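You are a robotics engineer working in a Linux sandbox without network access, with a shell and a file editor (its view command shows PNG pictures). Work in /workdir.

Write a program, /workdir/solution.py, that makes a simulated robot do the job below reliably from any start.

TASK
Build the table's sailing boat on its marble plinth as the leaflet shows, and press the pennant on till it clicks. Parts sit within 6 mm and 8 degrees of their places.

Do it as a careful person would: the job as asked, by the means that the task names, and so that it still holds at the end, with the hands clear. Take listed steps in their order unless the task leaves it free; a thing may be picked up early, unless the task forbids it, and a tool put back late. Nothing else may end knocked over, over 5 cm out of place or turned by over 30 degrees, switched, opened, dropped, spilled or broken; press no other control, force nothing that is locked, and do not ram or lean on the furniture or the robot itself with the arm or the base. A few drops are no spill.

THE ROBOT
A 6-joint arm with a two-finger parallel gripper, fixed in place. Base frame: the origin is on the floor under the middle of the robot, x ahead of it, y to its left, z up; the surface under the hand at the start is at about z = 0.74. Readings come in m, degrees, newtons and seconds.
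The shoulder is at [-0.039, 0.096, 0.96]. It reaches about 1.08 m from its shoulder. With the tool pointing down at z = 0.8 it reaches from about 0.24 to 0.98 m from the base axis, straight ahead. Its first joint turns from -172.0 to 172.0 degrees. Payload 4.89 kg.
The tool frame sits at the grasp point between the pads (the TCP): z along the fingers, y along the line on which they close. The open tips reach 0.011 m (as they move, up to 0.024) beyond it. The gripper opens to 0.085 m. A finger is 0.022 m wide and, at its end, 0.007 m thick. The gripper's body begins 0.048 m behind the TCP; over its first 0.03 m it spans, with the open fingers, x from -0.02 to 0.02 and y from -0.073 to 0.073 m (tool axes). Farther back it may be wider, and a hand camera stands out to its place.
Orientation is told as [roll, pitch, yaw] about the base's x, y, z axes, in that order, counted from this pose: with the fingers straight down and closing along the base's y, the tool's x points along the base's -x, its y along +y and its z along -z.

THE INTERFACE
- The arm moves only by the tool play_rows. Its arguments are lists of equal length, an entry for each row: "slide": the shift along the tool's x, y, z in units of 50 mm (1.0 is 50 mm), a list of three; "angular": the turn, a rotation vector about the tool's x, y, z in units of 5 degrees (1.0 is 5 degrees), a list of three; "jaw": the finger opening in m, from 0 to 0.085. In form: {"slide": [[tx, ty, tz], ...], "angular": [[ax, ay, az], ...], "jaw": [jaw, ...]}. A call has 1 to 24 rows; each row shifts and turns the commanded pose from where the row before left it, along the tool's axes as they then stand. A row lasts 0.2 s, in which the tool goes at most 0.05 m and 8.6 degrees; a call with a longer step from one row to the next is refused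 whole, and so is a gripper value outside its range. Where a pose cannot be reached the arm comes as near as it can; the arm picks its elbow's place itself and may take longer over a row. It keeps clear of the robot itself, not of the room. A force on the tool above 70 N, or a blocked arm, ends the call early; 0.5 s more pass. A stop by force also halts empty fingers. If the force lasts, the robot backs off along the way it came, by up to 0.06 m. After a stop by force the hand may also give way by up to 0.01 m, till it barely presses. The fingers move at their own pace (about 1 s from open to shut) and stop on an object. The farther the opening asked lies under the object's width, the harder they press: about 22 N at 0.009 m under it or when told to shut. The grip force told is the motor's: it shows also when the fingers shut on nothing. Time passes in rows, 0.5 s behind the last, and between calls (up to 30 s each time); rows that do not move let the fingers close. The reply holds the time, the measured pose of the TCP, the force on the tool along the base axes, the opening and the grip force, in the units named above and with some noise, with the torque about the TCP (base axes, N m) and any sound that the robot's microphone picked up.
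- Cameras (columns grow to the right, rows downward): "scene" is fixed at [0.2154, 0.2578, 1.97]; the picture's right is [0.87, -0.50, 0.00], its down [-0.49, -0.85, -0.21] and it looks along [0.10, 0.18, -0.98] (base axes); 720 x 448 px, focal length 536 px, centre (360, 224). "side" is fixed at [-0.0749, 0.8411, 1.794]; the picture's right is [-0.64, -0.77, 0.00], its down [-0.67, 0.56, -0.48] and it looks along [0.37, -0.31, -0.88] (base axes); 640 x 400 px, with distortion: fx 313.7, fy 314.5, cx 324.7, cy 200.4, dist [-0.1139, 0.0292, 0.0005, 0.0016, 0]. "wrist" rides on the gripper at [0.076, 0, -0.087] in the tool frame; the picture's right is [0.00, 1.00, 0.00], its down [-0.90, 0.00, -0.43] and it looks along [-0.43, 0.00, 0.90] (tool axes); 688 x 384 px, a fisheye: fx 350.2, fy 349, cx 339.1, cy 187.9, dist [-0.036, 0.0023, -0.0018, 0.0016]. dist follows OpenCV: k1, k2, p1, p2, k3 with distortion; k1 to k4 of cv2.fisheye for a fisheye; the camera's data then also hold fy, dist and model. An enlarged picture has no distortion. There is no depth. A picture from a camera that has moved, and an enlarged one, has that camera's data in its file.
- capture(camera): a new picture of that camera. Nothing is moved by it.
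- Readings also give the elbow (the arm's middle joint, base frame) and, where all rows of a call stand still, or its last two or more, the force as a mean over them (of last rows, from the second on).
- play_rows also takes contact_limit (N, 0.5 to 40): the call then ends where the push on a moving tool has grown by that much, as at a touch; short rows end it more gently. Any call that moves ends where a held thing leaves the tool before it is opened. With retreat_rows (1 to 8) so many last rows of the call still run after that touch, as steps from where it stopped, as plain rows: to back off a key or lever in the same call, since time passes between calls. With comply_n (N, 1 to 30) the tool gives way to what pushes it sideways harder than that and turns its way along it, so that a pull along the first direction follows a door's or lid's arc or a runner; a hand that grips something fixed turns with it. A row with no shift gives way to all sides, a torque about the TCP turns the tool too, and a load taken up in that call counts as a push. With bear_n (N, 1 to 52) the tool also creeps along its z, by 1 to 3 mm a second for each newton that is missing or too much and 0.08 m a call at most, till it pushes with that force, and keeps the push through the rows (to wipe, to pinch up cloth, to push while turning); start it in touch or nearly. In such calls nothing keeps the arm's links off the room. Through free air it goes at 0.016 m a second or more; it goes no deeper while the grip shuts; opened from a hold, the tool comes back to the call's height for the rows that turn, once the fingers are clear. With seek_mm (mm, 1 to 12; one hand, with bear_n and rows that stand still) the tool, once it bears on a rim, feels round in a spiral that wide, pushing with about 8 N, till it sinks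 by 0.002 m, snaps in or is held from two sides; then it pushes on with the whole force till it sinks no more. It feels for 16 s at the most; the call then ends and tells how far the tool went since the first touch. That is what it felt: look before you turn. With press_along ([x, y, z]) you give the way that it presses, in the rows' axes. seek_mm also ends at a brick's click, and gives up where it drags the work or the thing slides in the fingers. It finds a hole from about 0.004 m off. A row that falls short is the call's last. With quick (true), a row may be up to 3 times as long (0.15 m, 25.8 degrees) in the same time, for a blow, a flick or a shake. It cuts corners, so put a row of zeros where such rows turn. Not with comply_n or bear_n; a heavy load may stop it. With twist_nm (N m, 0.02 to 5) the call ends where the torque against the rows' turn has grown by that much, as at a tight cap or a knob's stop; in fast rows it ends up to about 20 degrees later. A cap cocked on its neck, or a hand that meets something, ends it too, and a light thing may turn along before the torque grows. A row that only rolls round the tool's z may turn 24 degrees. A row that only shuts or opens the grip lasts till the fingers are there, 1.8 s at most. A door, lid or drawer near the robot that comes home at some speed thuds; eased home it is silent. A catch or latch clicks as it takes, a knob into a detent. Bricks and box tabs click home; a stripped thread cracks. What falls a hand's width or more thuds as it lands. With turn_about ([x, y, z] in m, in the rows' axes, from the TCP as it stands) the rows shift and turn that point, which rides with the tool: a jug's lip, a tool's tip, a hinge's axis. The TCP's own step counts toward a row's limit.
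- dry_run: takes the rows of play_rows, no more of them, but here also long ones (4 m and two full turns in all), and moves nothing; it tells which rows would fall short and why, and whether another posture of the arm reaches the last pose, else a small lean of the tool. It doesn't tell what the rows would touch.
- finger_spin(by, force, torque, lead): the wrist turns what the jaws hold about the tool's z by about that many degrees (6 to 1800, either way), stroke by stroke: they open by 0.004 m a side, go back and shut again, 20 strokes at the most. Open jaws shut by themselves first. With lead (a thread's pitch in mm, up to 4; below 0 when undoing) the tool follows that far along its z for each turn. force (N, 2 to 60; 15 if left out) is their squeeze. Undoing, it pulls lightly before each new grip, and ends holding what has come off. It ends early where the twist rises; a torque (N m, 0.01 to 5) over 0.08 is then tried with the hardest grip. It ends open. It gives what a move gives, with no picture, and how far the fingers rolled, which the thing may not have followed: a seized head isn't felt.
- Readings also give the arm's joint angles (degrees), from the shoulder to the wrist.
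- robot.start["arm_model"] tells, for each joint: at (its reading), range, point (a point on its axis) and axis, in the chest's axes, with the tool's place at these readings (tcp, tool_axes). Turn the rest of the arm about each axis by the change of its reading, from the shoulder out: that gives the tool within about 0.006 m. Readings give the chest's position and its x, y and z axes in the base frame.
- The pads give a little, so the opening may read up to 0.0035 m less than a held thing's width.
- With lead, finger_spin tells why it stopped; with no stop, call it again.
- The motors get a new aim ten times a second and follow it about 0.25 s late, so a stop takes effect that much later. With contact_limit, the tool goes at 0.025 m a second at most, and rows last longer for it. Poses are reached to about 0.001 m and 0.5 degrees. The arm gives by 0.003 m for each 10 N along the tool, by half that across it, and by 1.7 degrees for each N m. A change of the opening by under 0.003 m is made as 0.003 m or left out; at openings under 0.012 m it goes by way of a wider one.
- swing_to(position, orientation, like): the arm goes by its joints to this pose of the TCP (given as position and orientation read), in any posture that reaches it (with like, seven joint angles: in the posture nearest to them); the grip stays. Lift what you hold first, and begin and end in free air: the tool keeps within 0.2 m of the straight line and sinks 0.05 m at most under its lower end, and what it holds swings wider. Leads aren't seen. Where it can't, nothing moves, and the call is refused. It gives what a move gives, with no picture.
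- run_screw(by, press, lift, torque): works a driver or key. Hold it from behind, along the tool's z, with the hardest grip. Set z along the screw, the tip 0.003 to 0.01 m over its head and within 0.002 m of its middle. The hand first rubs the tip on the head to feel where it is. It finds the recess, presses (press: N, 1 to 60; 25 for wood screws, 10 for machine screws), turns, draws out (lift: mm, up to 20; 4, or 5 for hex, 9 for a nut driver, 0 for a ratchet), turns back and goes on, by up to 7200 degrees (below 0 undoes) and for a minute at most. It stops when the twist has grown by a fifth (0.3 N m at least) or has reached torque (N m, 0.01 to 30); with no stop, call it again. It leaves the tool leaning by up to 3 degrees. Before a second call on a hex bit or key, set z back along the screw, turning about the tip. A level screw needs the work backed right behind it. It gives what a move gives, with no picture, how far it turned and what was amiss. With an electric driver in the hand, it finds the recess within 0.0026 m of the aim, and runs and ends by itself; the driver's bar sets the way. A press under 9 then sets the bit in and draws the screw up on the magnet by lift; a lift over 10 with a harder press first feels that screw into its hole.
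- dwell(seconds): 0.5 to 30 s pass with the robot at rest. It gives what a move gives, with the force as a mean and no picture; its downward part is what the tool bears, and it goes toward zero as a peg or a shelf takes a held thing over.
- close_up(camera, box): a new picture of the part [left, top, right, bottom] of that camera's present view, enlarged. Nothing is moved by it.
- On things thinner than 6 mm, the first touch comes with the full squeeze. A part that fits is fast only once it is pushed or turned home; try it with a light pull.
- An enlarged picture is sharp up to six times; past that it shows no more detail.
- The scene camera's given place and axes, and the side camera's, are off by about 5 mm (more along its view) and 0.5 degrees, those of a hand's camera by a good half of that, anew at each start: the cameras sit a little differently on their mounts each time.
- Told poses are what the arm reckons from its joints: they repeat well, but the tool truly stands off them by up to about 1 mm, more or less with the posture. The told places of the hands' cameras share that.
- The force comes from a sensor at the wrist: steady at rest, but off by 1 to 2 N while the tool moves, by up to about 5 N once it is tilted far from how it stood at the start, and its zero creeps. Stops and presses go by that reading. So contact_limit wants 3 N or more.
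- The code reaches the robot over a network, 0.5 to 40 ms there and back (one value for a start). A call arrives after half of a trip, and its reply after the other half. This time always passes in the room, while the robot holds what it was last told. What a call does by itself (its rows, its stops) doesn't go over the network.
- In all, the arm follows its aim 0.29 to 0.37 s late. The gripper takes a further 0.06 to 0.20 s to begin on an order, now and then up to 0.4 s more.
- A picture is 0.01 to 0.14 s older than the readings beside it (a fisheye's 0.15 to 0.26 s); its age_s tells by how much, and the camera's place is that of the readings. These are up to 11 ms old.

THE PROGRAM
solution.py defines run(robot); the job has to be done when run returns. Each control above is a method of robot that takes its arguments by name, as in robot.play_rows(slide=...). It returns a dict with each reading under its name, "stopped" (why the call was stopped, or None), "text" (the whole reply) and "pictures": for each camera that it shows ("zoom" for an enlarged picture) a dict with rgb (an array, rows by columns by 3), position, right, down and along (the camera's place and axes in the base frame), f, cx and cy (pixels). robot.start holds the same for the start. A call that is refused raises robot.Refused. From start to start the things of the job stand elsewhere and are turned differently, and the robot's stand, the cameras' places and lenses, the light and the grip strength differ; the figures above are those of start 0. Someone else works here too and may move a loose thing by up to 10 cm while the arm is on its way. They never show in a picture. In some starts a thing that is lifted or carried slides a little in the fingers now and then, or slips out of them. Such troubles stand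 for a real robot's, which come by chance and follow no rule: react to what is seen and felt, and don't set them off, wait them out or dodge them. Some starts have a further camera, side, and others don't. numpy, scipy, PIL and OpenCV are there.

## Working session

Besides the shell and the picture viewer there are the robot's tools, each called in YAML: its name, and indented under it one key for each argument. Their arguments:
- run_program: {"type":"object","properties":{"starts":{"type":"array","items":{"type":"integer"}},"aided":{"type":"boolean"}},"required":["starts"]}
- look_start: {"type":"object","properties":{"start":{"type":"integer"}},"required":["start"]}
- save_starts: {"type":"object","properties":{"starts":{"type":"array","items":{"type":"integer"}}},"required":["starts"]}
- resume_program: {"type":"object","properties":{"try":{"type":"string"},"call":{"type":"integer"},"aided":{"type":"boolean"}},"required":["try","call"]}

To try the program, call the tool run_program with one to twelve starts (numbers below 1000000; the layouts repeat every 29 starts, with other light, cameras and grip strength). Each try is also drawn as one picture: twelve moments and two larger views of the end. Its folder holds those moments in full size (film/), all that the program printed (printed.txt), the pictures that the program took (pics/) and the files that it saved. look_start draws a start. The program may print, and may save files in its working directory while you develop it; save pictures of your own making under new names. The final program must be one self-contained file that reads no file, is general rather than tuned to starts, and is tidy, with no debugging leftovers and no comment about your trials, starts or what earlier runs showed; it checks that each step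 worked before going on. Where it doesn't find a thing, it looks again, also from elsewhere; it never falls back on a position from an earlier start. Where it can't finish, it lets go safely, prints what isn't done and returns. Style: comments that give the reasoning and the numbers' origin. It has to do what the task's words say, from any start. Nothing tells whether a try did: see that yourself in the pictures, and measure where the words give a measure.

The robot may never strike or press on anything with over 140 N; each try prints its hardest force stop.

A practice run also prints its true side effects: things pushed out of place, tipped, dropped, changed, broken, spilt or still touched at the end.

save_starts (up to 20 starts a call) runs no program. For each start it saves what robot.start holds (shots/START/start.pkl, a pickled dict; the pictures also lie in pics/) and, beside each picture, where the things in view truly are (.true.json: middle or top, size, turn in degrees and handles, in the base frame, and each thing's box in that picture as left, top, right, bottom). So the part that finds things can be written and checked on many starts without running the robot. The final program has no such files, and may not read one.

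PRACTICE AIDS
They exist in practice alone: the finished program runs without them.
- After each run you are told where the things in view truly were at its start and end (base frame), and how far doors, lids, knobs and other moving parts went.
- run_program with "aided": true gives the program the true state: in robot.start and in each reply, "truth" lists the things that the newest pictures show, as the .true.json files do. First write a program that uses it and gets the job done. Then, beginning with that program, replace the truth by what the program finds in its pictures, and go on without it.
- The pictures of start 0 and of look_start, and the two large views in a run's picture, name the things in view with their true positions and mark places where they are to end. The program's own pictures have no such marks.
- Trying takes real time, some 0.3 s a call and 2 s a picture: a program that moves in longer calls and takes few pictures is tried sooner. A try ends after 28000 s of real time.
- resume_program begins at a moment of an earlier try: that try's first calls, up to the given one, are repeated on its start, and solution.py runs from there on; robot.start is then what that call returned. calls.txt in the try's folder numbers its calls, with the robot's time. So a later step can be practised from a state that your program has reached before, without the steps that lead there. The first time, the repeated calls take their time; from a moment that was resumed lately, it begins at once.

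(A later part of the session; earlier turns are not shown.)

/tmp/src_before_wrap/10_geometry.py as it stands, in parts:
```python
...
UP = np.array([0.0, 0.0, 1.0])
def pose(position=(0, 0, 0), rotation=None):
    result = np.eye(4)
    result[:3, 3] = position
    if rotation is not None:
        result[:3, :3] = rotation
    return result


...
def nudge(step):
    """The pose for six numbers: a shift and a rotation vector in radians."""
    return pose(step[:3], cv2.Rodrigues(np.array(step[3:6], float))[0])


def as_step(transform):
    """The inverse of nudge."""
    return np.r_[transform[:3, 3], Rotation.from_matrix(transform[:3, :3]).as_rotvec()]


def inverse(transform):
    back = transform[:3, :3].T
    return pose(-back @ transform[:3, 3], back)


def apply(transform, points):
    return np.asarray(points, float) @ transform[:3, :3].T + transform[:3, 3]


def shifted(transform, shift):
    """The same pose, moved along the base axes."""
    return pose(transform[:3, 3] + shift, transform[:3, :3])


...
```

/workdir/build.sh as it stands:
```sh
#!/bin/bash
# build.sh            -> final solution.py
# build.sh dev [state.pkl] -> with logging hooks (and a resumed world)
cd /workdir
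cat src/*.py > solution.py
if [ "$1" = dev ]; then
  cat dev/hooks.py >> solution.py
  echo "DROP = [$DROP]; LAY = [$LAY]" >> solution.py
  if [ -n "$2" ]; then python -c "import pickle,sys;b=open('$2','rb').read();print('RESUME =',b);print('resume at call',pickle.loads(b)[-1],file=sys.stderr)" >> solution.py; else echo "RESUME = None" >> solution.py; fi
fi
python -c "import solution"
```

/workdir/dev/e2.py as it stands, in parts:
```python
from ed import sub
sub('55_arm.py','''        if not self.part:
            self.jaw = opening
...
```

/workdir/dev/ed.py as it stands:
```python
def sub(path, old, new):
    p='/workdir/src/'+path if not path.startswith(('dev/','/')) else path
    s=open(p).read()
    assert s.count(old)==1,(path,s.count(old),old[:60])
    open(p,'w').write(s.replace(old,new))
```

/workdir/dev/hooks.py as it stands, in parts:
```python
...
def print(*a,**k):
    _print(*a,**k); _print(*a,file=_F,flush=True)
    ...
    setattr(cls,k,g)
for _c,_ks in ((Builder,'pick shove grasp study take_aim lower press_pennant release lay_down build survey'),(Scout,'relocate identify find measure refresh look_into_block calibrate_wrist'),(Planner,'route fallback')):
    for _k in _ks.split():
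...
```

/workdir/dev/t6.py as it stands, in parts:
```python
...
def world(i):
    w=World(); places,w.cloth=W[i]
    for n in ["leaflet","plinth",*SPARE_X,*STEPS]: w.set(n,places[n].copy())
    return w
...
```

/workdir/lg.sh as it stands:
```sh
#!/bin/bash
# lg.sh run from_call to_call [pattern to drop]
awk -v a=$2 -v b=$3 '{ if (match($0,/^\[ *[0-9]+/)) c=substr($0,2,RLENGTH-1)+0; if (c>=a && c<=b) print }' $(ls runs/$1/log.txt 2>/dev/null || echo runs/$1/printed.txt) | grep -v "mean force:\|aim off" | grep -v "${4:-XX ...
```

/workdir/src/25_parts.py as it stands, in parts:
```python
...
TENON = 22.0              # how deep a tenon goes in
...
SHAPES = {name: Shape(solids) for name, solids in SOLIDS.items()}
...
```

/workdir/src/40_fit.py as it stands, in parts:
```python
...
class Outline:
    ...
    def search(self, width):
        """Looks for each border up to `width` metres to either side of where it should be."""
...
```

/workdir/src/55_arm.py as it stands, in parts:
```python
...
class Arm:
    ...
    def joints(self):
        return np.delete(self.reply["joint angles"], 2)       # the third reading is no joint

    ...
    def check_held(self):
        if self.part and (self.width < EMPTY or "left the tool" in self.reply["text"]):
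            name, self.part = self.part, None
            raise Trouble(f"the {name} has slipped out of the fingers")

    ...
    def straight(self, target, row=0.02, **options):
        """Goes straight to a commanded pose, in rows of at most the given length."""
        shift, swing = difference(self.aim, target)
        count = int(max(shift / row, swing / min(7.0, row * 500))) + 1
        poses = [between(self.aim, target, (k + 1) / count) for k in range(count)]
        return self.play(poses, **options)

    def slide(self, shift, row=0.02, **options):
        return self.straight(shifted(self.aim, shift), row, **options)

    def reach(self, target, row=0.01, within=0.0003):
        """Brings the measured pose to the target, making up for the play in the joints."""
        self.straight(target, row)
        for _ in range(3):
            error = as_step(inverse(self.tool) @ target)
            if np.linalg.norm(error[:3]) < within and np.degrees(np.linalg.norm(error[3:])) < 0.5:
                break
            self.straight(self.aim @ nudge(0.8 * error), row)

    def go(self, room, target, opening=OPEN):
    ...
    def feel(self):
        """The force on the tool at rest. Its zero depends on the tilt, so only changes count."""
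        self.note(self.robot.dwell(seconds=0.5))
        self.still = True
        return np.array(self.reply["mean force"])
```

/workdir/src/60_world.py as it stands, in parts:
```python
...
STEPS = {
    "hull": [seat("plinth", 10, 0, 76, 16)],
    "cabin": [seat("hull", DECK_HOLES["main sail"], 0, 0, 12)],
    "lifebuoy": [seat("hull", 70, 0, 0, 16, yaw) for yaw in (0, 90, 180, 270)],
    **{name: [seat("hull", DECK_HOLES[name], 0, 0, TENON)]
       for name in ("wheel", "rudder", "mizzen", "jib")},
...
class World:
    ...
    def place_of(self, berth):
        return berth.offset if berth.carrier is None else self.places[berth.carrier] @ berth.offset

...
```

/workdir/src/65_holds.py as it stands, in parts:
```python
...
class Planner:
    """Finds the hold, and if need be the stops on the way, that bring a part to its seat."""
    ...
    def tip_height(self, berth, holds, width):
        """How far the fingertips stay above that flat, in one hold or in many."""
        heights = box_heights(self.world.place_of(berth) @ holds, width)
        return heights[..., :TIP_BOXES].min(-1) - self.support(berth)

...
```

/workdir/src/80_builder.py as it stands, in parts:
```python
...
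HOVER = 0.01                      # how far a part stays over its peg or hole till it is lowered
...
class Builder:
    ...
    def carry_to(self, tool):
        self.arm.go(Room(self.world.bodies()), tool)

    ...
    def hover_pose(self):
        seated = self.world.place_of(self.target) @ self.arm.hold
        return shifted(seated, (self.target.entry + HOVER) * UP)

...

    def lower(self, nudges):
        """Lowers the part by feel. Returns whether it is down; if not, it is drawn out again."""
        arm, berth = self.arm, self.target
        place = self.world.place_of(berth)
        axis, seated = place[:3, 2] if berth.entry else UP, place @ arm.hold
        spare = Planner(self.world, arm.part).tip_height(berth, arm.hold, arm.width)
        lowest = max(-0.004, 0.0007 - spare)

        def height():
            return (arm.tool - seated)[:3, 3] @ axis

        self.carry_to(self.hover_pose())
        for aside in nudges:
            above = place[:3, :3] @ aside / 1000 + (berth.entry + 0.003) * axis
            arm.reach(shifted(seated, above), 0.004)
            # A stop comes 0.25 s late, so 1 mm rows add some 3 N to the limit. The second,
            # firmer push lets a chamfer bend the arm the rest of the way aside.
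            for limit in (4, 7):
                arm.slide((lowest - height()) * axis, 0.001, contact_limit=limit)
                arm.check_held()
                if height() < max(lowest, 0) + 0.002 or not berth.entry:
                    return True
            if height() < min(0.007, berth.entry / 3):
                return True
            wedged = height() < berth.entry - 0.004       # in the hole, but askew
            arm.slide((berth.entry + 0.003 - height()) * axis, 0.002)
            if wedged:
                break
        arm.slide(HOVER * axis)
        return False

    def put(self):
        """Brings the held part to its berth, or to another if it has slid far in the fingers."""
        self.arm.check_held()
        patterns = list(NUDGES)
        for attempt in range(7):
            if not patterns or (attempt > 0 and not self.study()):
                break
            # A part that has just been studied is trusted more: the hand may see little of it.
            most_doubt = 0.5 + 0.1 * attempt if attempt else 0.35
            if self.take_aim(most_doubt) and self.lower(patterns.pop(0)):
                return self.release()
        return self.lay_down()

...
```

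```bash
cd /workdir/dev; cat ed.py; cat > e40.py <<'EOF'
from ed import sub
sub('55_arm.py', '''    def reach(self, target, row=0.01, within=0.0003):
        """Brings the measured pose to the target, making up for the play in the joints."""
        self.straight(target, row)
        for _ in range(3):
            error = as_step(inverse(self.tool) @ target)
            if np.linalg.norm(error[:3]) < within and np.degrees(np.linalg.norm(error[3:])) < 0.5:
                break
            self.straight(self.aim @ nudge(0.8 * error), row)
''', '''    def reach(self, target, row=0.01, within=0.0003, point=(0, 0, 0)):
        """Brings the measured pose to the target, making up for the play in the joints.

        Turns are only reached to 0.5 degrees, which is 1.7 mm at the main mast's foot. So what
        is left of them is made up for by a shift, at the point of the tool frame that matters.
        """
        self.straight(target, row)
        spot = pose(point)
        for _ in range(4):
            error = as_step(inverse(self.tool @ spot) @ target @ spot)
            error[3:] *= np.degrees(np.linalg.norm(error[3:])) > 0.6
            if np.linalg.norm(error[:3]) < within and not error[3:].any():
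                break
            self.straight(self.aim @ spot @ nudge(0.9 * error) @ inverse(spot), row)
''')
old = open('../src/80_builder.py').read()
a, b = old.index('    def lower(self, nudges):'), old.index('    def put(self):')
new = '''    def lower(self, nudges):
        """Lowers the part by feel. Returns whether it is down; if not, it is drawn out again."""
        arm, berth = self.arm, self.target
        place = self.world.place_of(berth)
        spare = Planner(self.world, arm.part).tip_height(berth, arm.hold, arm.width)
        lowest = max(-0.004, 0.0007 - spare)
        stages = [(place, berth.entry, lowest)]
        if berth in STEPS["main sail"]:       # the cabin's hole may lie 2 mm off the deck's
            cabin, deck = pose(self.world.places["cabin"][:3, 3], place[:3, :3]), TENON / 1000
            stages = [(cabin, berth.entry, deck + 0.004), (place, deck, lowest)]
        self.carry_to(self.hover_pose())
        if all(self.enter(*stage, nudges) for stage in stages):
            return True
        height = (arm.tool - place @ arm.hold)[:3, 3] @ place[:3, 2]
        arm.slide((berth.entry + HOVER - height) * place[:3, 2], 0.002)
        return False

    def enter(self, place, rim, lowest, nudges):
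        """Takes the held part past a rim and down to `lowest`; both are heights over its place."""
        arm = self.arm
        axis, seated = place[:3, 2] if rim else UP, place @ arm.hold
        foot = apply(inverse(arm.hold), SHAPES[arm.part].low * UP)

        def height():
            return (arm.tool - seated)[:3, 3] @ axis

        for aside in nudges:
            above = place[:3, :3] @ aside / 1000 + (rim + 0.003) * axis
            arm.reach(shifted(seated, above), 0.004, point=foot)
            # A stop comes 0.25 s late, so 1 mm rows add some 3 N to the limit. The second,
            # firmer push lets a chamfer bend the arm the rest of the way aside.
            for limit in (4, 7):
                arm.slide((lowest - height()) * axis, 0.001, contact_limit=limit)
                arm.check_held()
                if height() < max(lowest, 0) + 0.002 or not rim:
                    return True
            if height() < rim - 0.004:        # in the hole: either nearly down, or askew
                return height() < min(0.007, rim / 3)
            arm.slide((rim + 0.003 - height()) * axis, 0.002)
        return False

'''
open('../src/80_builder.py', 'w').write(old[:a] + new + old[b:])
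EOF
PYTHONPATH=.:$PYTHONPATH python e40.py; cd ..; ./lg.sh 030_start45 135 175 | cut -c1-170; ./lg.sh 030_start47 150 180 | cut -c1-170;  ./lg.sh 030_start59 140 175 | cut -c1-170
```

```text
def sub(path, old, new):
    p='/workdir/src/'+path if not path.startswith(('dev/','/')) else path
    s=open(p).read()
    assert s.count(old)==1,(path,s.count(old),old[:60])
    open(p,'w').write(s.replace(old,new))
[135   238]    fit#76 lifebuoy q=0.87 d=0.05 moved [-0.08 -0.92  1.17] [ 0.33  0.21 -0.13] err [-0.52  0.67  0.44]
[135   238]   measure -> True
[135   238] DONE lifebuoy [-0.08 -0.92  1.17] [ 0.33  0.21 -0.13] cpu 43 pics 26
[135   238] build wheel
[135   238]  refresh
[136   238]  presence asse 0.59/0.8, asse 0.76/1.0, asse 0.63/0.0, rudd 0.00/0.0, whee 0.46/1.0
[136   238]  pick wheel
[136   238]   route
[136   238]   route -> hull w 0.032299999999999995 tcp [-22.55   4.67  34.78] z [ 0.77 -0.25 -0.59] 0.2s
[139   244]   fit#77 wheel q=0.92 d=0.04 moved [0.05 0.03 0.17] [-0.04  0.07 -0.02] err [0.76 0.65 0.1 ]
[139   244]   grasp 0.032299999999999995
[141   247]    . 8 5 [ 640.8 -178.9  777.4] F [-0.8, -0.1, 0.2] w 0.0447 
[142   249]    . 7 5 [ 636.8 -185.4  768.8] F [-1.1, -0.6, 0.9] w 0.0447 
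[147   254]    feel [-1.   -0.56  0.69] [ 636.  -185.2  768.8] 0.0447
[148   256]   grasp -> the grip failed
[150   259]   relocate wheel
[150   259]    measure wheel 0.008
[156   268]     fit#78 wheel q=0.00 d=0.99 moved [0. 0. 0.] [0. 0. 0.] err [ 71.76 -15.35   0.1 ]
[156   268]    measure -> False
[156   268]    identify wheel
[159   271]     fit#79 wheel q=0.10 d=0.86 moved [-1.42  0.08 -0.92] [ 0.3  -1.04 -0.12] err [38.56 20.49  4.18]
[159   271]     presence whee -0.63/1.0
[159   271]     fit#80 wheel q=0.10 d=0.88 moved [ 0.82  0.74 -1.41] [ 3.07 -3.36 -0.1 ] err [40.33 18.    1.39]
[159   271]     presence whee -0.73/1.0
[159   271]     fit#81 wheel q=0.07 d=0.91 moved [-0.52  0.47  0.73] [-0.12 -0.27 -0.06] err [39.36 18.2   1.39]
[159   271]     presence whee -0.64/1.0
[159   271]     fit#82 wheel q=0.11 d=0.88 moved [1.64 0.1  0.38] [ 0.35 -1.33 -1.2 ] err [40.53  2.99  4.14]
[159   271]     presence whee -0.62/1.0
[159   271]     fit#83 wheel q=0.09 d=0.94 moved [-1.3   0.63  1.81] [ 0.1   1.23 -0.43] err [40.55 20.56  4.18]
[162   276]     presence whee -0.69/1.0
[162   276]     fit#84 wheel q=0.00 d=0.97 moved [0.09 0.1  0.44] [-0.18  0.79 -0.05] err [ 79.88 -36.46  75.79]
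[162   276]     presence whee -0.96/1.0, whee -0.74/0.3
[162   276]     fit#85 wheel q=0.03 d=0.93 moved [ 1.19  1.12 -0.69] [0.38 0.65 1.91] err [ 53.17 -30.51  79.01]
[162   276]     presence whee -0.86/0.8, whee -0.74/0.5
[162   276]     fit#86 wheel q=0.04 d=0.91 moved [ 0.29  0.22 -0.41] [ 1.86  0.23 -0.85] err [ 51.76 -29.06  79.72]
[162   276]     presence whee -0.85/0.6, whee -0.69/0.5
[162   276]     fit#87 wheel q=0.04 d=0.91 moved [-1.21 -0.27  0.89] [-0.15  3.43  1.48] err [ 49.78 -26.47  78.28]
[162   276]     presence whee -0.86/0.6, whee -0.76/0.9
[162   276]     fit#88 wheel q=0.01 d=0.95 moved [-1.7   0.36 -0.16] [-1.38  0.57 -1.24] err [ 49.88 -29.6   80.71]
[162   276]    presence whee -0.85/0.7, whee -0.62/0.7
[162   276]    identify -> False
[162   276]    find wheel
[165   283]     identify wheel
[168   289]      fit#89 wheel q=0.94 d=0.13 moved [-0.32 -0.37 -0.15] [-1.12 -0.12  0.12] err [1.08 0.91 0.25]
[168   289]      presence whee 0.53/1.0
[168   289]      fit#90 wheel q=0.33 d=0.66 moved [-0.2 -0.6  0.9] [-2.48  0.29 -0.55] err [ 4.59  0.12 -0.46]
[168   289]      presence whee 0.43/1.0
[168   289]      fit#91 wheel q=0.41 d=0.64 moved [ 0.54  0.35 -0.83] [-0.08  0.47  0.93] err [0.06 1.13 4.2 ]
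[168   289]      presence whee 0.39/1.0
[168   289]      fit#92 wheel q=0.22 d=0.71 moved [ 0.46 -0.44 -0.13] [-2.12 -2.34  0.46] err [2.33 0.13 1.42]
[168   289]      presence whee 0.37/1.0
[168   289]      fit#93 wheel q=0.33 d=0.68 moved [ 0.06  0.09 -2.22] [-0.69  1.09 -0.5 ] err [ 1.79 -1.17  1.4 ]
[168   289]     presence whee 0.37/1.0
[168   289]     identify -> True
Trying again, as the grip failed at the wheel.
[168   289]  refresh
[169   289]  presence asse 0.56/1.0, asse 0.76/1.0, asse 0.74/0.9, rudd 0.60/1.0, whee -0.00/0.0
[169   289]  pick wheel
[169   289]   route
[169   289]   route -> hull w 0.032299999999999995 tcp [-22.55  -4.67  34.78] z [ 0.77  0.25 -0.59] 0.0s
[172   294]   fit#94 wheel q=0.86 d=0.30 moved [ 0.03 -0.31  0.41] [ 0.02  0.03 -0.2 ] err [1.59 0.86 0.22]
[172   294]   grasp 0.032299999999999995
[174   297]    . 8 5 [ 579.7 -177.   778.1] F [-1.3, -0.7, -0.2] w 0.0447 
[175   299]    . 7 5 [ 572.1 -178.5  768.4] F [-1.6, -1.0, -0.2] w 0.0447 
[150   265]   fit#79 wheel q=0.92 d=0.02 moved [0.05 0.28 0.52] [-0.07 -0.01 -0.2 ] err [ 1.22 -0.35  0.04]
[150   265]   grasp 0.032299999999999995
[153   269]    . 8 5 [131.  649.1 773.1] F [0.1, -0.6, 0.7] w 0.0444 
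[154   271]    . 7 5 [130.7 658.1 765.4] F [0.4, -1.1, 0.2] w 0.0444 
[158   275]    feel [ 0.11 -1.01 -0.11] [130.9 659.  766.2] 0.0444
[159   276]   grasp -> the grip failed
[161   280]   relocate wheel
[161   280]    measure wheel 0.008
[167   291]     fit#80 wheel q=0.00 d=0.99 moved [0. 0. 0.] [0. 0. 0.] err [-60.78  47.65   0.04]
[167   291]    measure -> False
[167   291]    identify wheel
[170   293]     fit#81 wheel q=0.01 d=0.94 moved [ 0.24 -0.03  0.26] [ 0.01  0.47 -0.  ] err [-19.66  20.96   4.16]
[170   293]     presence whee -0.39/1.0
[170   293]     fit#82 wheel q=0.03 d=0.92 moved [ 0.93 -0.2  -0.25] [ 0.06  0.49 -0.14] err [-20.31  24.84   4.17]
[170   293]     presence whee -0.49/1.0
[170   293]     fit#83 wheel q=0.07 d=0.89 moved [ 0.15  0.13 -1.86] [ 0.56 -0.34 -0.25] err [-21.07  21.77   1.37]
[170   293]     presence whee -0.49/1.0
[170   293]     fit#84 wheel q=0.08 d=0.89 moved [-1.48 -0.09 -1.17] [-0.08 -0.05  0.09] err [-19.62  22.71   4.16]
[170   293]     presence whee -0.47/1.0
[170   293]     fit#85 wheel q=0.06 d=0.89 moved [ 0.71 -0.19  1.11] [ 0.13 -1.12 -0.35] err [-18.91  21.24   4.17]
[173   298]     presence whee -0.49/1.0
[173   298]     fit#86 wheel q=0.00 d=0.95 moved [-0.1  -0.11 -0.18] [-0.34 -0.04  0.01] err [-59.06  69.98  73.73]
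[173   298]     presence whee -0.97/0.9, whee -0.15/0.3
[173   298]     fit#87 wheel q=0.06 d=0.90 moved [0.25 0.45 0.94] [-1.71  0.36  1.03] err [-50.83  65.12  69.31]
[173   298]     presence whee -0.76/0.9, whee -0.29/0.7
[173   298]     fit#88 wheel q=0.00 d=0.96 moved [ 0.03 -0.11 -0.26] [-0.2   0.42  0.7 ] err [-57.94  70.92  73.65]
[173   298]     presence whee -0.97/1.0, whee -0.21/0.6
[173   298]     fit#89 wheel q=0.00 d=0.96 moved [ 0.17 -0.2  -0.3 ] [ 0.27  0.69 -0.3 ] err [-57.63  70.92  73.52]
[173   298]     presence whee -0.97/0.9, whee -0.15/0.4
[173   298]     fit#90 wheel q=0.03 d=0.92 moved [0.4  1.25 0.89] [ 2.13  0.95 -2.19] err [-56.96  70.36  75.14]
[173   298]    presence whee -0.87/0.9, whee -0.18/0.4
[173   298]    identify -> False
[173   298]    find wheel
[176   305]     identify wheel
[179   310]      fit#91 wheel q=0.31 d=0.70 moved [-0.21 -1.39  0.9 ] [-1.8   0.07 -0.48] err [ 2.96 -0.65 -0.51]
[179   310]      presence whee 0.43/1.0
[179   310]      fit#92 wheel q=0.95 d=0.08 moved [-0.26  0.98 -0.31] [ 6.44 -0.04 -0.26] err [-0.23 -0.53  0.18]
[179   310]      presence whee 0.56/1.0
[179   310]      fit#93 wheel q=0.35 d=0.71 moved [ 0.24 -0.49 -1.23] [ 0.41  4.06 -2.04] err [-1.34 -0.1   4.24]
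[179   310]      presence whee 0.42/1.0
[179   310]      fit#94 wheel q=0.51 d=0.47 moved [ 0.15 -0.23 -0.39] [-2.41 -2.67  0.66] err [ 0.12 -0.26  1.48]
[179   310]      presence whee 0.42/1.0
[179   310]      fit#95 wheel q=0.24 d=0.70 moved [ 0.12  0.33 -1.06] [-0.09  1.63  0.05] err [-1.56 -0.11  4.19]
[179   310]     presence whee 0.36/1.0
[179   310]     identify -> True
Trying again, as the grip failed at the wheel.
[179   310]  refresh
[180   310]  presence asse 0.59/1.0, asse 0.68/0.5, asse 0.69/1.0, rudd 0.60/1.0, whee 0.00/0.0
[180   310]  pick wheel
[180   310]   route
[180   310]   route -> hull w 0.032299999999999995 tcp [-17.5    6.29  38.69] z [ 0.5  -0.33 -0.8 ] 0.1s
[141   270]    fit#77 lifebuoy q=0.87 d=0.05 moved [-1.18 -0.71  0.71] [ 0.15 -0.1   0.37] err [ 0.33 -1.33 -0.2 ]
[141   270]   measure -> True
[141   270] DONE lifebuoy [-1.18 -0.71  0.71] [ 0.15 -0.1   0.37] cpu 53 pics 28
[141   270] build wheel
[141   270]  refresh
[142   270]  presence asse 0.62/0.2, asse 0.66/1.0, asse 0.72/0.9, rudd 0.55/1.0, whee 0.00/0.0
[142   270]  pick wheel
[142   270]   route
[142   270]   route -> None w 0.032299999999999995 tcp [-23.99   0.    23.5 ] z [ 1. -0.  0.] 10.8s
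[145   286]   fit#78 wheel q=0.85 d=0.08 moved [-0.2   0.1   0.19] [-0.11  0.69 -0.05] err [ 1.95 -0.13  0.23]
[145   286]   grasp 0.032299999999999995
[147   290]    . 8 5 [370.5 400.2 781.8] F [-0.8, -0.9, -0.2] w 0.0444 
[148   291]    . 6 5 [370.6 400.  770.2] F [0.2, -0.2, 0.3] w 0.0444 
[151   294]    feel [-0.11 -0.28  0.11] [370.6 400.7 770.4] 0.0444
[154   298]   feel [-0.56 -0.45 -2.04] [370.2 400.9 777.6] 0.0316
[155   300]   . 5 8 [370.6 400.9 770.4] F [-1.2, -1.1, 1.3] w 0.0316 
[157   303]   relocate wheel
[157   303]    measure wheel 0.008
[163   312]     fit#79 wheel q=0.90 d=0.11 moved [ 1.07  0.48 -0.16] [ 0.43 -0.83  0.03] err [ 1.7   0.25 -0.7 ]
[163   312]    measure -> True
Trying again, as something stuck at the wheel.
[163   312]  refresh
[164   312]   presence asse 0.53/1.0, asse 0.65/1.0, asse 0.77/1.0, rudd 0.54/1.0, whee 0.13/1.0
[164   312]   measure wheel
[167   317]    fit#80 wheel q=0.87 d=0.13 moved [-0.37  0.03  0.26] [ 0.03  0.18 -0.17] err [ 1.96  0.31 -0.36]
[167   317]   measure -> True
[167   317]  pick wheel
[167   317]   route
[167   317]   route -> None w 0.032299999999999995 tcp [-23.99   0.    23.5 ] z [ 1. -0.  0.] 9.0s
[170   331]   fit#81 wheel q=0.88 d=0.11 moved [-0.24  0.12 -0.28] [-0.17 -0.34  0.49] err [ 1.65  0.41 -0.06]
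[170   331]   grasp 0.032299999999999995
[172   334]    . 8 5 [369.4 401.1 781.6] F [-0.5, -1.1, 0.0] w 0.0448 
[173   336]    . 6 5 [369.6 400.9 769.4] F [-0.1, -0.9, 0.8] w 0.0448 
```

```bash
cd /workdir; python - <<'EOF'
import re,glob,collections,numpy as np
D=collections.defaultdict(list)
for f in sorted(glob.glob('runs/02[5-8]_*/log.txt')+glob.glob('runs/030_*/log.txt')):
    name=None;st=0
    for l in open(f,errors='ignore'):
        m=re.search(r'\]\s+pick (.*)',l)
        if m: name=m.group(1).strip(); st=1; fs=[]
        m=re.search(r'feel \[([^\]]*)\]',l)
        if m and st:
            fs.append(np.array(m.group(1).split(),float))
            if len(fs)>1: D[name].append((round(fs[0][2]-fs[-1][2],2),f[5:16],l[1:4]))
            if len(fs)==3: st=0
        if 'take_aim' in l or 'relocate' in l: st=0
for k,v in D.items():
    a=np.array([x[0] for x in v]); print(k,len(a),np.percentile(a,[0,5,50,95,100]).round(2),sorted(v)[-3:])
EOF
```

```text
mizzen 58 [-0.7   0.1   0.66  1.13  1.34] [(np.float64(1.16), '028_start17', '289'), (np.float64(1.19), '028_start39', '296'), (np.float64(1.34), '028_start41', '290')]
jib 54 [-0.2   0.06  0.59  1.13  1.49] [(np.float64(1.16), '028_start39', '333'), (np.float64(1.35), '030_start59', '377'), (np.float64(1.49), '028_start37', '320')]
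main sail 54 [-0.01  0.11  0.78  1.2   1.56] [(np.float64(1.2), '030_start62', '352'), (np.float64(1.22), '030_start61', '329'), (np.float64(1.56), '026_start31', '445')]
pennant 52 [-0.27 -0.15  0.5   1.1   1.34] [(np.float64(1.13), '026_start31', '477'), (np.float64(1.18), '028_start30', '561'), (np.float64(1.34), '030_start48', '397')]
hull 48 [1.54 1.95 2.68 3.15 3.36] [(np.float64(3.15), '030_start59', ' 55'), (np.float64(3.27), '028_start33', ' 54'), (np.float64(3.36), '028_start33', ' 56')]
cabin 48 [-0.72 -0.43  0.63  1.13  1.54] [(np.float64(1.15), '028_start32', '106'), (np.float64(1.16), '028_start17', ' 96'), (np.float64(1.54), '028_start17', ' 94')]
lifebuoy 50 [-1.02 -0.18  0.48  0.92  1.28] [(np.float64(0.94), '030_start35', '121'), (np.float64(0.96), '028_start39', '132'), (np.float64(1.28), '030_start48', '149')]
wheel 89 [-0.37  0.07  0.61  1.21  2.15] [(np.float64(1.38), '028_start33', '155'), (np.float64(1.84), '028_start37', '157'), (np.float64(2.15), '030_start59', '154')]
rudder 110 [-0.66 -0.16  0.46  1.06  1.2 ] [(np.float64(1.18), '028_start17', '225'), (np.float64(1.18), '028_start17', '256'), (np.float64(1.2), '028_start32', '460')]
```

```bash
cd /workdir/dev; PYTHONPATH=.:$PYTHONPATH python - <<'EOF'
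from ed import sub
sub('80_builder.py', '''        arm = self.arm
        down, width, most = arm.aim, arm.width, 4.5 if name == "hull" else 2.1
''', '''        arm, most = self.arm, 2.1 if self.world.berths[name] and name != "hull" else 4.5
        down, width = arm.aim, arm.width
''')
EOF
cd ..; grep -a -B8 -A22 "fit#112 jib" runs/030_start47/log.txt | cut -c1-170;  grep -a -B3 -A14 "fit#102 jib" runs/030_start46/log.txt | cut -c1-170; ./lg.sh 030_start58 340 360
```

```text
[310   512]  fit#111 lifebuoy q=0.85 d=0.08 moved [ 0.52 -0.55 -0.16] [-0.07 -0.02  0.01] err [-0.05 -0.97  0.36]
[310   512] measure -> True
[310   512] build jib
[310   512]  refresh
[311   512]  presence asse 0.56/0.2, asse 0.72/1.0, asse 0.70/1.0
[311   512]  pick jib
[311   512]   route
[311   512]   route -> hull w 0.008 tcp [ 1.56  0.   30.84] z [-0.17  0.   -0.98] 0.3s
[314   518]   fit#112 jib q=0.89 d=0.00 moved [ 0.24 -0.31  0.26] [-0.12  1.79  0.35] err [ 4.13 -2.02  1.64]
[314   518]   grasp 0.008
[316   522]    . 8 5 [752.1 438.  812.3] F [0.3, -0.4, 0.5] w 0.0196 
[317   524]    . 7 5 [750.1 439.2 800.4] F [-0.3, 0.0, 0.9] w 0.0196 
[322   528]    feel [ 0.11 -0.27  0.36] [750.2 438.5 801.5] 0.0196
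[325   532]   feel [-0.5   0.32  0.15] [750.  438.4 808.9] 0.008
[327   535]   feel [-0.32 -0.24 -0.55] [750.3 438.6 842.6] 0.008
[327   535]  take_aim 0.35
[330   538]   fit#113 jib q=0.72 d=0.00 moved [ 0.58  0.3  -0.27] [ 0.32 -0.5   0.18] err [ 3.31 -2.97  1.98]
[330   538]   fit#114 hull q=0.58 d=0.36 moved [-0.88 -0.48  0.21] [-0.   -0.   -0.18] err [-1.05  1.21 -0.21]
[330   538]  take_aim -> True
[330   538]  lower
[336   546]   . 24 4 [549.  446.2 862.8] F [1.0, -0.2, 0.7] w 0.008 stopped in row 11: the force on the tool changed by as much as was asked; the commanded pose now lies 
[337   551]   . 21 7 [550.1 445.4 850.2] F [-0.1, 0.0, 1.4] w 0.008 stopped in row 20: the force on the tool changed by as much as was asked; the commanded pose now lies 
[337   551]  lower -> True
[337   551]  release
[339   554]   measure jib
[342   558]    fit#115 jib q=0.92 d=0.08 moved [ 0.46 -0.24  2.75] [ 0.65 -2.15 -0.26] err [ 0.06 -0.05  0.69]
[342   558]   measure -> True
[342   558] DONE jib [ 0.46 -0.24  2.75] [ 0.65 -2.15 -0.26] cpu 68 pics 58
[342   558] measure cabin
[345   562]  fit#116 cabin q=0.88 d=0.08 moved [ 0.83  0.43 -0.12] [ 0.05  0.01 -0.29] err [-0.23  0.32 -0.04]
[345   562] measure -> True
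[324   570]  pick jib
[324   570]   route
[324   570]   route -> hull w 0.008 tcp [ 2.25  0.   34.78] z [-0.17  0.   -0.98] 0.3s
[327   576]   fit#102 jib q=0.67 d=0.17 moved [-0.   -0.5   0.19] [-0.02  0.91 -0.22] err [ 1.66 -4.03  1.15]
[327   576]   grasp 0.008
[330   580]    . 8 5 [670.3 262.2 817.9] F [-0.3, -0.5, 0.4] w 0.0203 
[331   582]    . 7 5 [669.7 264.  805.7] F [0.2, -0.5, 0.2] w 0.0203 
[334   585]    feel [ 0.18 -0.1  -0.15] [668.5 263.9 804.7] 0.0203
[337   589]   feel [-0.04 -0.61 -0.67] [668.4 263.9 813.2] 0.0081
[339   592]   feel [ 0.38 -0.34 -0.58] [668.4 263.9 846.7] 0.0081
[339   592]  take_aim 0.35
[342   596]   fit#103 jib q=0.81 d=0.02 moved [-0.18  0.38 -0.11] [-0.25  0.08  1.  ] err [ 2.7  -2.55  1.44]
[342   596]   fit#104 hull q=0.86 d=0.10 moved [-0.16  1.06 -0.8 ] [-0.    0.    0.03] err [ 1.12  0.74 -0.76]
[342   596]  take_aim -> True
[342   596]  lower
[348   607]   . 24 4 [552.2 446.8 853. ] F [-0.1, -1.3, 3.1] w 0.0081 
[349   609]   . 6 4 [552.2 446.8 851.1] F [-0.4, -0.6, 1.0] w 0.0081 stopped in row 5: the force on the tool changed by as much as was asked; the commanded pose now lies 
[349   609]  lower -> True
[341   587]    fit#98 jib q=0.29 d=0.80 moved [-1.17 -0.47 -0.27] [-2.05 -0.8   0.94] err [ 2.   -0.04 -0.16]
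[341   587]    fit#99 jib q=0.42 d=0.75 moved [-0.33  0.41  4.05] [ 0.2  -1.3   1.53] err [ 0.95 -1.54  8.92]
[341   587]    fit#100 jib q=0.48 d=0.75 moved [-0.43 -0.16  1.42] [ 1.07 -1.24  0.55] err [ 0.21 -2.19 11.31]
[341   587]    fit#101 jib q=0.97 d=0.07 moved [-0.54  0.23  5.41] [ 0.54 -1.84  0.15] err [ 0.54 -0.85 -0.  ]
[341   587]   measure -> True
[341   587] DONE jib [-0.54  0.24  0.41] [ 0.54 -1.84  0.15] cpu 70 pics 54
[341   587] measure cabin
[344   592]  fit#102 cabin q=0.87 d=0.04 moved [-0.75 -0.99 -0.48] [0.31 0.07 0.09] err [ 0.34 -0.33  0.14]
[344   592] measure -> True
[344   592] build main sail
[344   592]  refresh
[345   592]  presence asse 0.43/0.4, asse 0.76/1.0, asse 0.71/0.7
[345   592]  pick main sail
[345   592]   route
[345   592]   route -> hull w 0.011 tcp [ -0.   0. 170.] z [ 0.  0. -1.] 0.4s
[348   597]   fit#103 main sail q=0.34 d=0.69 moved [-0.03 -1.01  0.03] [0.17 0.08 0.21] err [-2.48 -4.32  0.52]
[348   597]   relocate main sail
[348   597]    measure main sail 0.008
[354   605]     fit#104 main sail q=0.98 d=0.01 moved [ 0.15  0.54 -0.41] [-2.27 -0.11 -0.03] err [ 0.34 -0.12 -0.14]
[354   605]    measure -> True
Trying again, as the main sail was not as it had been seen.
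[354   605]  refresh
[355   605]  presence asse 0.36/0.3, asse 0.74/0.9, asse 0.71/1.0
[355   605]  pick main sail
[355   605]   route
[355   605]   route -> hull w 0.011 tcp [ -0.   0. 170.] z [ 0.  0. -1.] 0.0s
[359   614]   fit#105 main sail q=0.82 d=0.13 moved [-0.13  0.16  0.37] [-0.05  0.01  0.06] err [0.34 0.11 0.23]
[359   614]   grasp 0.011
```

```bash
cd /workdir; sed -i "s/take_aim lower press_pennant/take_aim lower enter press_pennant/" dev/hooks.py; LAY='"hull","cabin","lifebuoy","wheel","rudder","pennant"' ./build.sh dev; python -m pyflakes solution.py 2>/dev/null | head
```

```text
(no output)
```

run_program:
  starts: [30,63,64,65,66,67]
  aided: true

```text
start 30: the program ran to its end; ended at 1076 s after 680 calls; force stops 0; side effects: none; picture: runs/034_start30/film.png
truly, at the start (base frame, m): boat hull middle [0.595, 0.483, 0.771], turned -43.0 degrees; blue cabin middle [0.818, 0.195, 0.75], turned -177.0 degrees; red lifebuoy middle [0.307, 0.844, 0.745], turned 47.0 degrees; steering wheel middle [0.354, 0.399, 0.748], turned 8.0 degrees; boat rudder middle [0.636, 0.54, 0.746], turned -39.0 degrees; blue mizzen sail middle [0.359, 0.635, 0.816], turned -32.0 degrees; orange jib sail middle [0.666, 0.212, 0.83], turned -53.0 degrees; white main sail middle [0.379, 0.706, 0.846], turned -32.0 degrees; red pennant middle [0.63, 0.143, 0.781], turned -53.0 degrees; sail block middle [0.353, 0.681, 0.755], turned -32.0 degrees
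truly, at the end (base frame, m): boat hull middle [0.506, 0.421, 0.801], turned -45.0 degrees; blue cabin middle [0.5, 0.426, 0.826], turned -44.0 degrees; red lifebuoy middle [0.557, 0.371, 0.822], turned 45.0 degrees; steering wheel middle [0.455, 0.47, 0.825], turned -45.0 degrees; boat rudder middle [0.389, 0.536, 0.81], turned -45.0 degrees; blue mizzen sail middle [0.412, 0.513, 0.861], turned -45.0 degrees; orange jib sail middle [0.563, 0.364, 0.876], turned -45.0 degrees; white main sail middle [0.481, 0.445, 0.892], turned -45.0 degrees; red pennant middle [0.499, 0.427, 0.991], turned -45.0 degrees
Trying again, as the lifebuoy needs another hold.
Trying again, as the lifebuoy needs another hold.
Trying again, as the grip failed at the lifebuoy.
The boat is built, and its pennant has clicked.

start 63: the program ran to its end; ended at 1110 s after 692 calls; force stops 0; side effects: none; picture: runs/034_start63/film.png
truly, at the start (base frame, m): boat hull middle [0.495, 0.59, 0.771], turned 125.0 degrees; blue cabin middle [0.576, 0.096, 0.75], turned 139.0 degrees; red lifebuoy middle [0.331, 0.332, 0.745], turned 89.0 degrees; steering wheel middle [0.195, 0.552, 0.748], turned -60.0 degrees; boat rudder middle [0.831, 0.253, 0.746], turned 42.0 degrees; blue mizzen sail middle [0.251, 0.584, 0.816], turned -46.0 degrees; orange jib sail middle [0.656, 0.322, 0.83], turned -12.0 degrees; white main sail middle [0.288, 0.647, 0.846], turned -46.0 degrees; red pennant middle [0.675, 0.247, 0.781], turned -12.0 degrees; fittings block middle [0.64, 0.29, 0.76], turned -12.0 degrees
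truly, at the end (base frame, m): boat hull middle [0.435, 0.42, 0.801], turned -45.0 degrees; blue cabin middle [0.43, 0.426, 0.826], turned -46.0 degrees; red lifebuoy middle [0.485, 0.37, 0.822], turned 135.0 degrees; steering wheel middle [0.386, 0.471, 0.825], turned -45.0 degrees; boat rudder middle [0.32, 0.537, 0.81], turned -45.0 degrees; blue mizzen sail middle [0.343, 0.514, 0.861], turned -45.0 degrees; orange jib sail middle [0.492, 0.363, 0.876], turned -45.0 degrees; white main sail middle [0.41, 0.445, 0.892], turned -45.0 degrees; red pennant middle [0.429, 0.426, 0.991], turned -46.0 degrees
The boat is built, and its pennant has clicked.

start 64: the program ran to its end; ended at 3531 s after 2514 calls; force stops 0; side effects: none; picture: runs/034_start64/film.png
truly, at the start (base frame, m): boat hull middle [0.805, -0.164, 0.771], turned 91.0 degrees; blue cabin middle [0.489, -0.467, 0.75], turned -62.0 degrees; red lifebuoy middle [0.73, 0.064, 0.745], turned 98.0 degrees; steering wheel middle [0.714, -0.207, 0.748], turned -179.0 degrees; boat rudder middle [0.743, -0.477, 0.746], turned 20.0 degrees; blue mizzen sail middle [0.556, -0.033, 0.816], turned -76.0 degrees; orange jib sail middle [0.64, -0.625, 0.83], turned -92.0 degrees; white main sail middle [0.619, 0.004, 0.846], turned -76.0 degrees; red pennant middle [0.569, -0.656, 0.781], turned -92.0 degrees; marble plinth middle [0.605, -0.3, 0.763], turned -90.0 degrees; sail block middle [0.583, 0.004, 0.755], turned -76.0 degrees
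truly, at the end (base frame, m): boat hull middle [0.605, -0.31, 0.801], turned -90.0 degrees; blue cabin middle [0.605, -0.304, 0.826], turned 90.0 degrees; red lifebuoy middle [0.604, -0.379, 0.822], turned 90.0 degrees; steering wheel middle [0.606, -0.239, 0.825], turned -90.0 degrees; boat rudder middle [0.606, -0.146, 0.81], turned -90.0 degrees; blue mizzen sail middle [0.606, -0.178, 0.861], turned -90.0 degrees; orange jib sail middle [0.605, -0.39, 0.876], turned -90.0 degrees; white main sail middle [0.586, 0.057, 0.846], turned -166.0 degrees; red pennant middle [0.569, -0.656, 0.781], turned -92.0 degrees; sail block middle [0.583, 0.004, 0.755], turned -76.0 degrees
Trying again, as the cabin has slipped out of the fingers.
Trying again, as the cabin has slipped out of the fingers.
Trying again, as the lifebuoy has slipped out of the fingers.
Trying again, as the rudder has slipped out of the fingers.
Trying again, as the rudder has slipped out of the fingers.
Trying again, as the jib needs another hold.
Not done, as the main sail would not go in its place. Not in place: main sail, pennant.

start 65: the program ran to its end; ended at 983 s after 614 calls; force stops 0; side effects: none; picture: runs/034_start65/film.png
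truly, at the start (base frame, m): boat hull middle [0.519, 0.674, 0.771], turned -23.0 degrees; blue cabin middle [0.503, 0.257, 0.75], turned 99.0 degrees; red lifebuoy middle [0.396, 0.844, 0.745], turned 16.0 degrees; steering wheel middle [0.291, 0.537, 0.748], turned -138.0 degrees; boat rudder middle [0.684, 0.435, 0.746], turned -147.0 degrees; blue mizzen sail middle [0.24, 0.659, 0.816], turned -44.0 degrees; orange jib sail middle [0.674, 0.319, 0.83], turned -43.0 degrees; white main sail middle [0.273, 0.724, 0.846], turned -44.0 degrees; red pennant middle [0.651, 0.245, 0.781], turned -43.0 degrees; fittings block middle [0.644, 0.3, 0.76], turned -43.0 degrees; marble plinth middle [0.463, 0.463, 0.763], turned -45.0 degrees
truly, at the end (base frame, m): boat hull middle [0.471, 0.456, 0.801], turned -45.0 degrees; blue cabin middle [0.466, 0.461, 0.826], turned -45.0 degrees; red lifebuoy middle [0.52, 0.406, 0.822], turned 135.0 degrees; steering wheel middle [0.42, 0.505, 0.825], turned -45.0 degrees; boat rudder middle [0.354, 0.572, 0.81], turned -45.0 degrees; blue mizzen sail middle [0.377, 0.548, 0.861], turned -45.0 degrees; orange jib sail middle [0.528, 0.399, 0.876], turned -45.0 degrees; white main sail middle [0.446, 0.48, 0.892], turned -45.0 degrees; red pennant middle [0.464, 0.462, 0.991], turned -45.0 degrees
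The boat is built, and its pennant has clicked.

start 66: the program ran to its end; ended at 931 s after 616 calls; force stops 0; side effects: none; picture: runs/034_start66/film.png
truly, at the start (base frame, m): boat hull middle [0.458, 0.696, 0.771], turned -34.0 degrees; blue cabin middle [0.605, 0.484, 0.75], turned 27.0 degrees; red lifebuoy middle [0.293, 0.699, 0.745], turned -166.0 degrees; steering wheel middle [-0.053, 0.832, 0.748], turned 115.0 degrees; boat rudder middle [0.219, 0.467, 0.746], turned 4.0 degrees; blue mizzen sail middle [0.093, 0.641, 0.816], turned -14.0 degrees; orange jib sail middle [0.607, 0.286, 0.83], turned -59.0 degrees; white main sail middle [0.09, 0.714, 0.846], turned -14.0 degrees; red pennant middle [0.565, 0.22, 0.781], turned -59.0 degrees; sail block middle [0.072, 0.682, 0.755], turned -14.0 degrees; marble plinth middle [0.357, 0.499, 0.763], turned -45.0 degrees
truly, at the end (base frame, m): boat hull middle [0.365, 0.491, 0.801], turned -45.0 degrees; blue cabin middle [0.36, 0.497, 0.826], turned -45.0 degrees; red lifebuoy middle [0.415, 0.442, 0.822], turned -136.0 degrees; steering wheel middle [0.314, 0.541, 0.825], turned -45.0 degrees; boat rudder middle [0.248, 0.606, 0.81], turned -45.0 degrees; blue mizzen sail middle [0.271, 0.584, 0.861], turned -45.0 degrees; orange jib sail middle [0.422, 0.435, 0.876], turned -45.0 degrees; white main sail middle [0.339, 0.515, 0.892], turned -45.0 degrees; red pennant middle [0.357, 0.496, 0.991], turned -45.0 degrees
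Trying again, as the hull has slipped out of the fingers.
The boat is built, and its pennant has clicked.

start 67: the program ran to its end; ended at 905 s after 602 calls; force stops 0; side effects: none; picture: runs/034_start67/film.png
truly, at the start (base frame, m): boat hull middle [0.727, 0.389, 0.771], turned -59.0 degrees; blue cabin middle [0.706, 0.069, 0.75], turned -39.0 degrees; red lifebuoy middle [0.263, 0.449, 0.745], turned 162.0 degrees; steering wheel middle [0.294, 0.788, 0.748], turned -53.0 degrees; boat rudder middle [0.507, 0.489, 0.746], turned -145.0 degrees; blue mizzen sail middle [0.197, 0.623, 0.816], turned -56.0 degrees; orange jib sail middle [0.541, 0.216, 0.83], turned -15.0 degrees; white main sail middle [0.243, 0.679, 0.846], turned -56.0 degrees; red pennant middle [0.557, 0.139, 0.781], turned -15.0 degrees; marble plinth middle [0.428, 0.428, 0.763], turned -45.0 degrees; sail block middle [0.209, 0.667, 0.755], turned -56.0 degrees
truly, at the end (base frame, m): boat hull middle [0.435, 0.421, 0.801], turned -45.0 degrees; blue cabin middle [0.43, 0.426, 0.826], turned -45.0 degrees; red lifebuoy middle [0.483, 0.371, 0.822], turned 135.0 degrees; steering wheel middle [0.385, 0.471, 0.825], turned -45.0 degrees; boat rudder middle [0.319, 0.537, 0.81], turned -45.0 degrees; blue mizzen sail middle [0.342, 0.514, 0.861], turned -45.0 degrees; orange jib sail middle [0.492, 0.364, 0.876], turned -45.0 degrees; white main sail middle [0.411, 0.446, 0.892], turned -45.0 degrees; red pennant middle [0.43, 0.428, 0.991], turned -45.0 degrees
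The boat is built, and its pennant has clicked.
```

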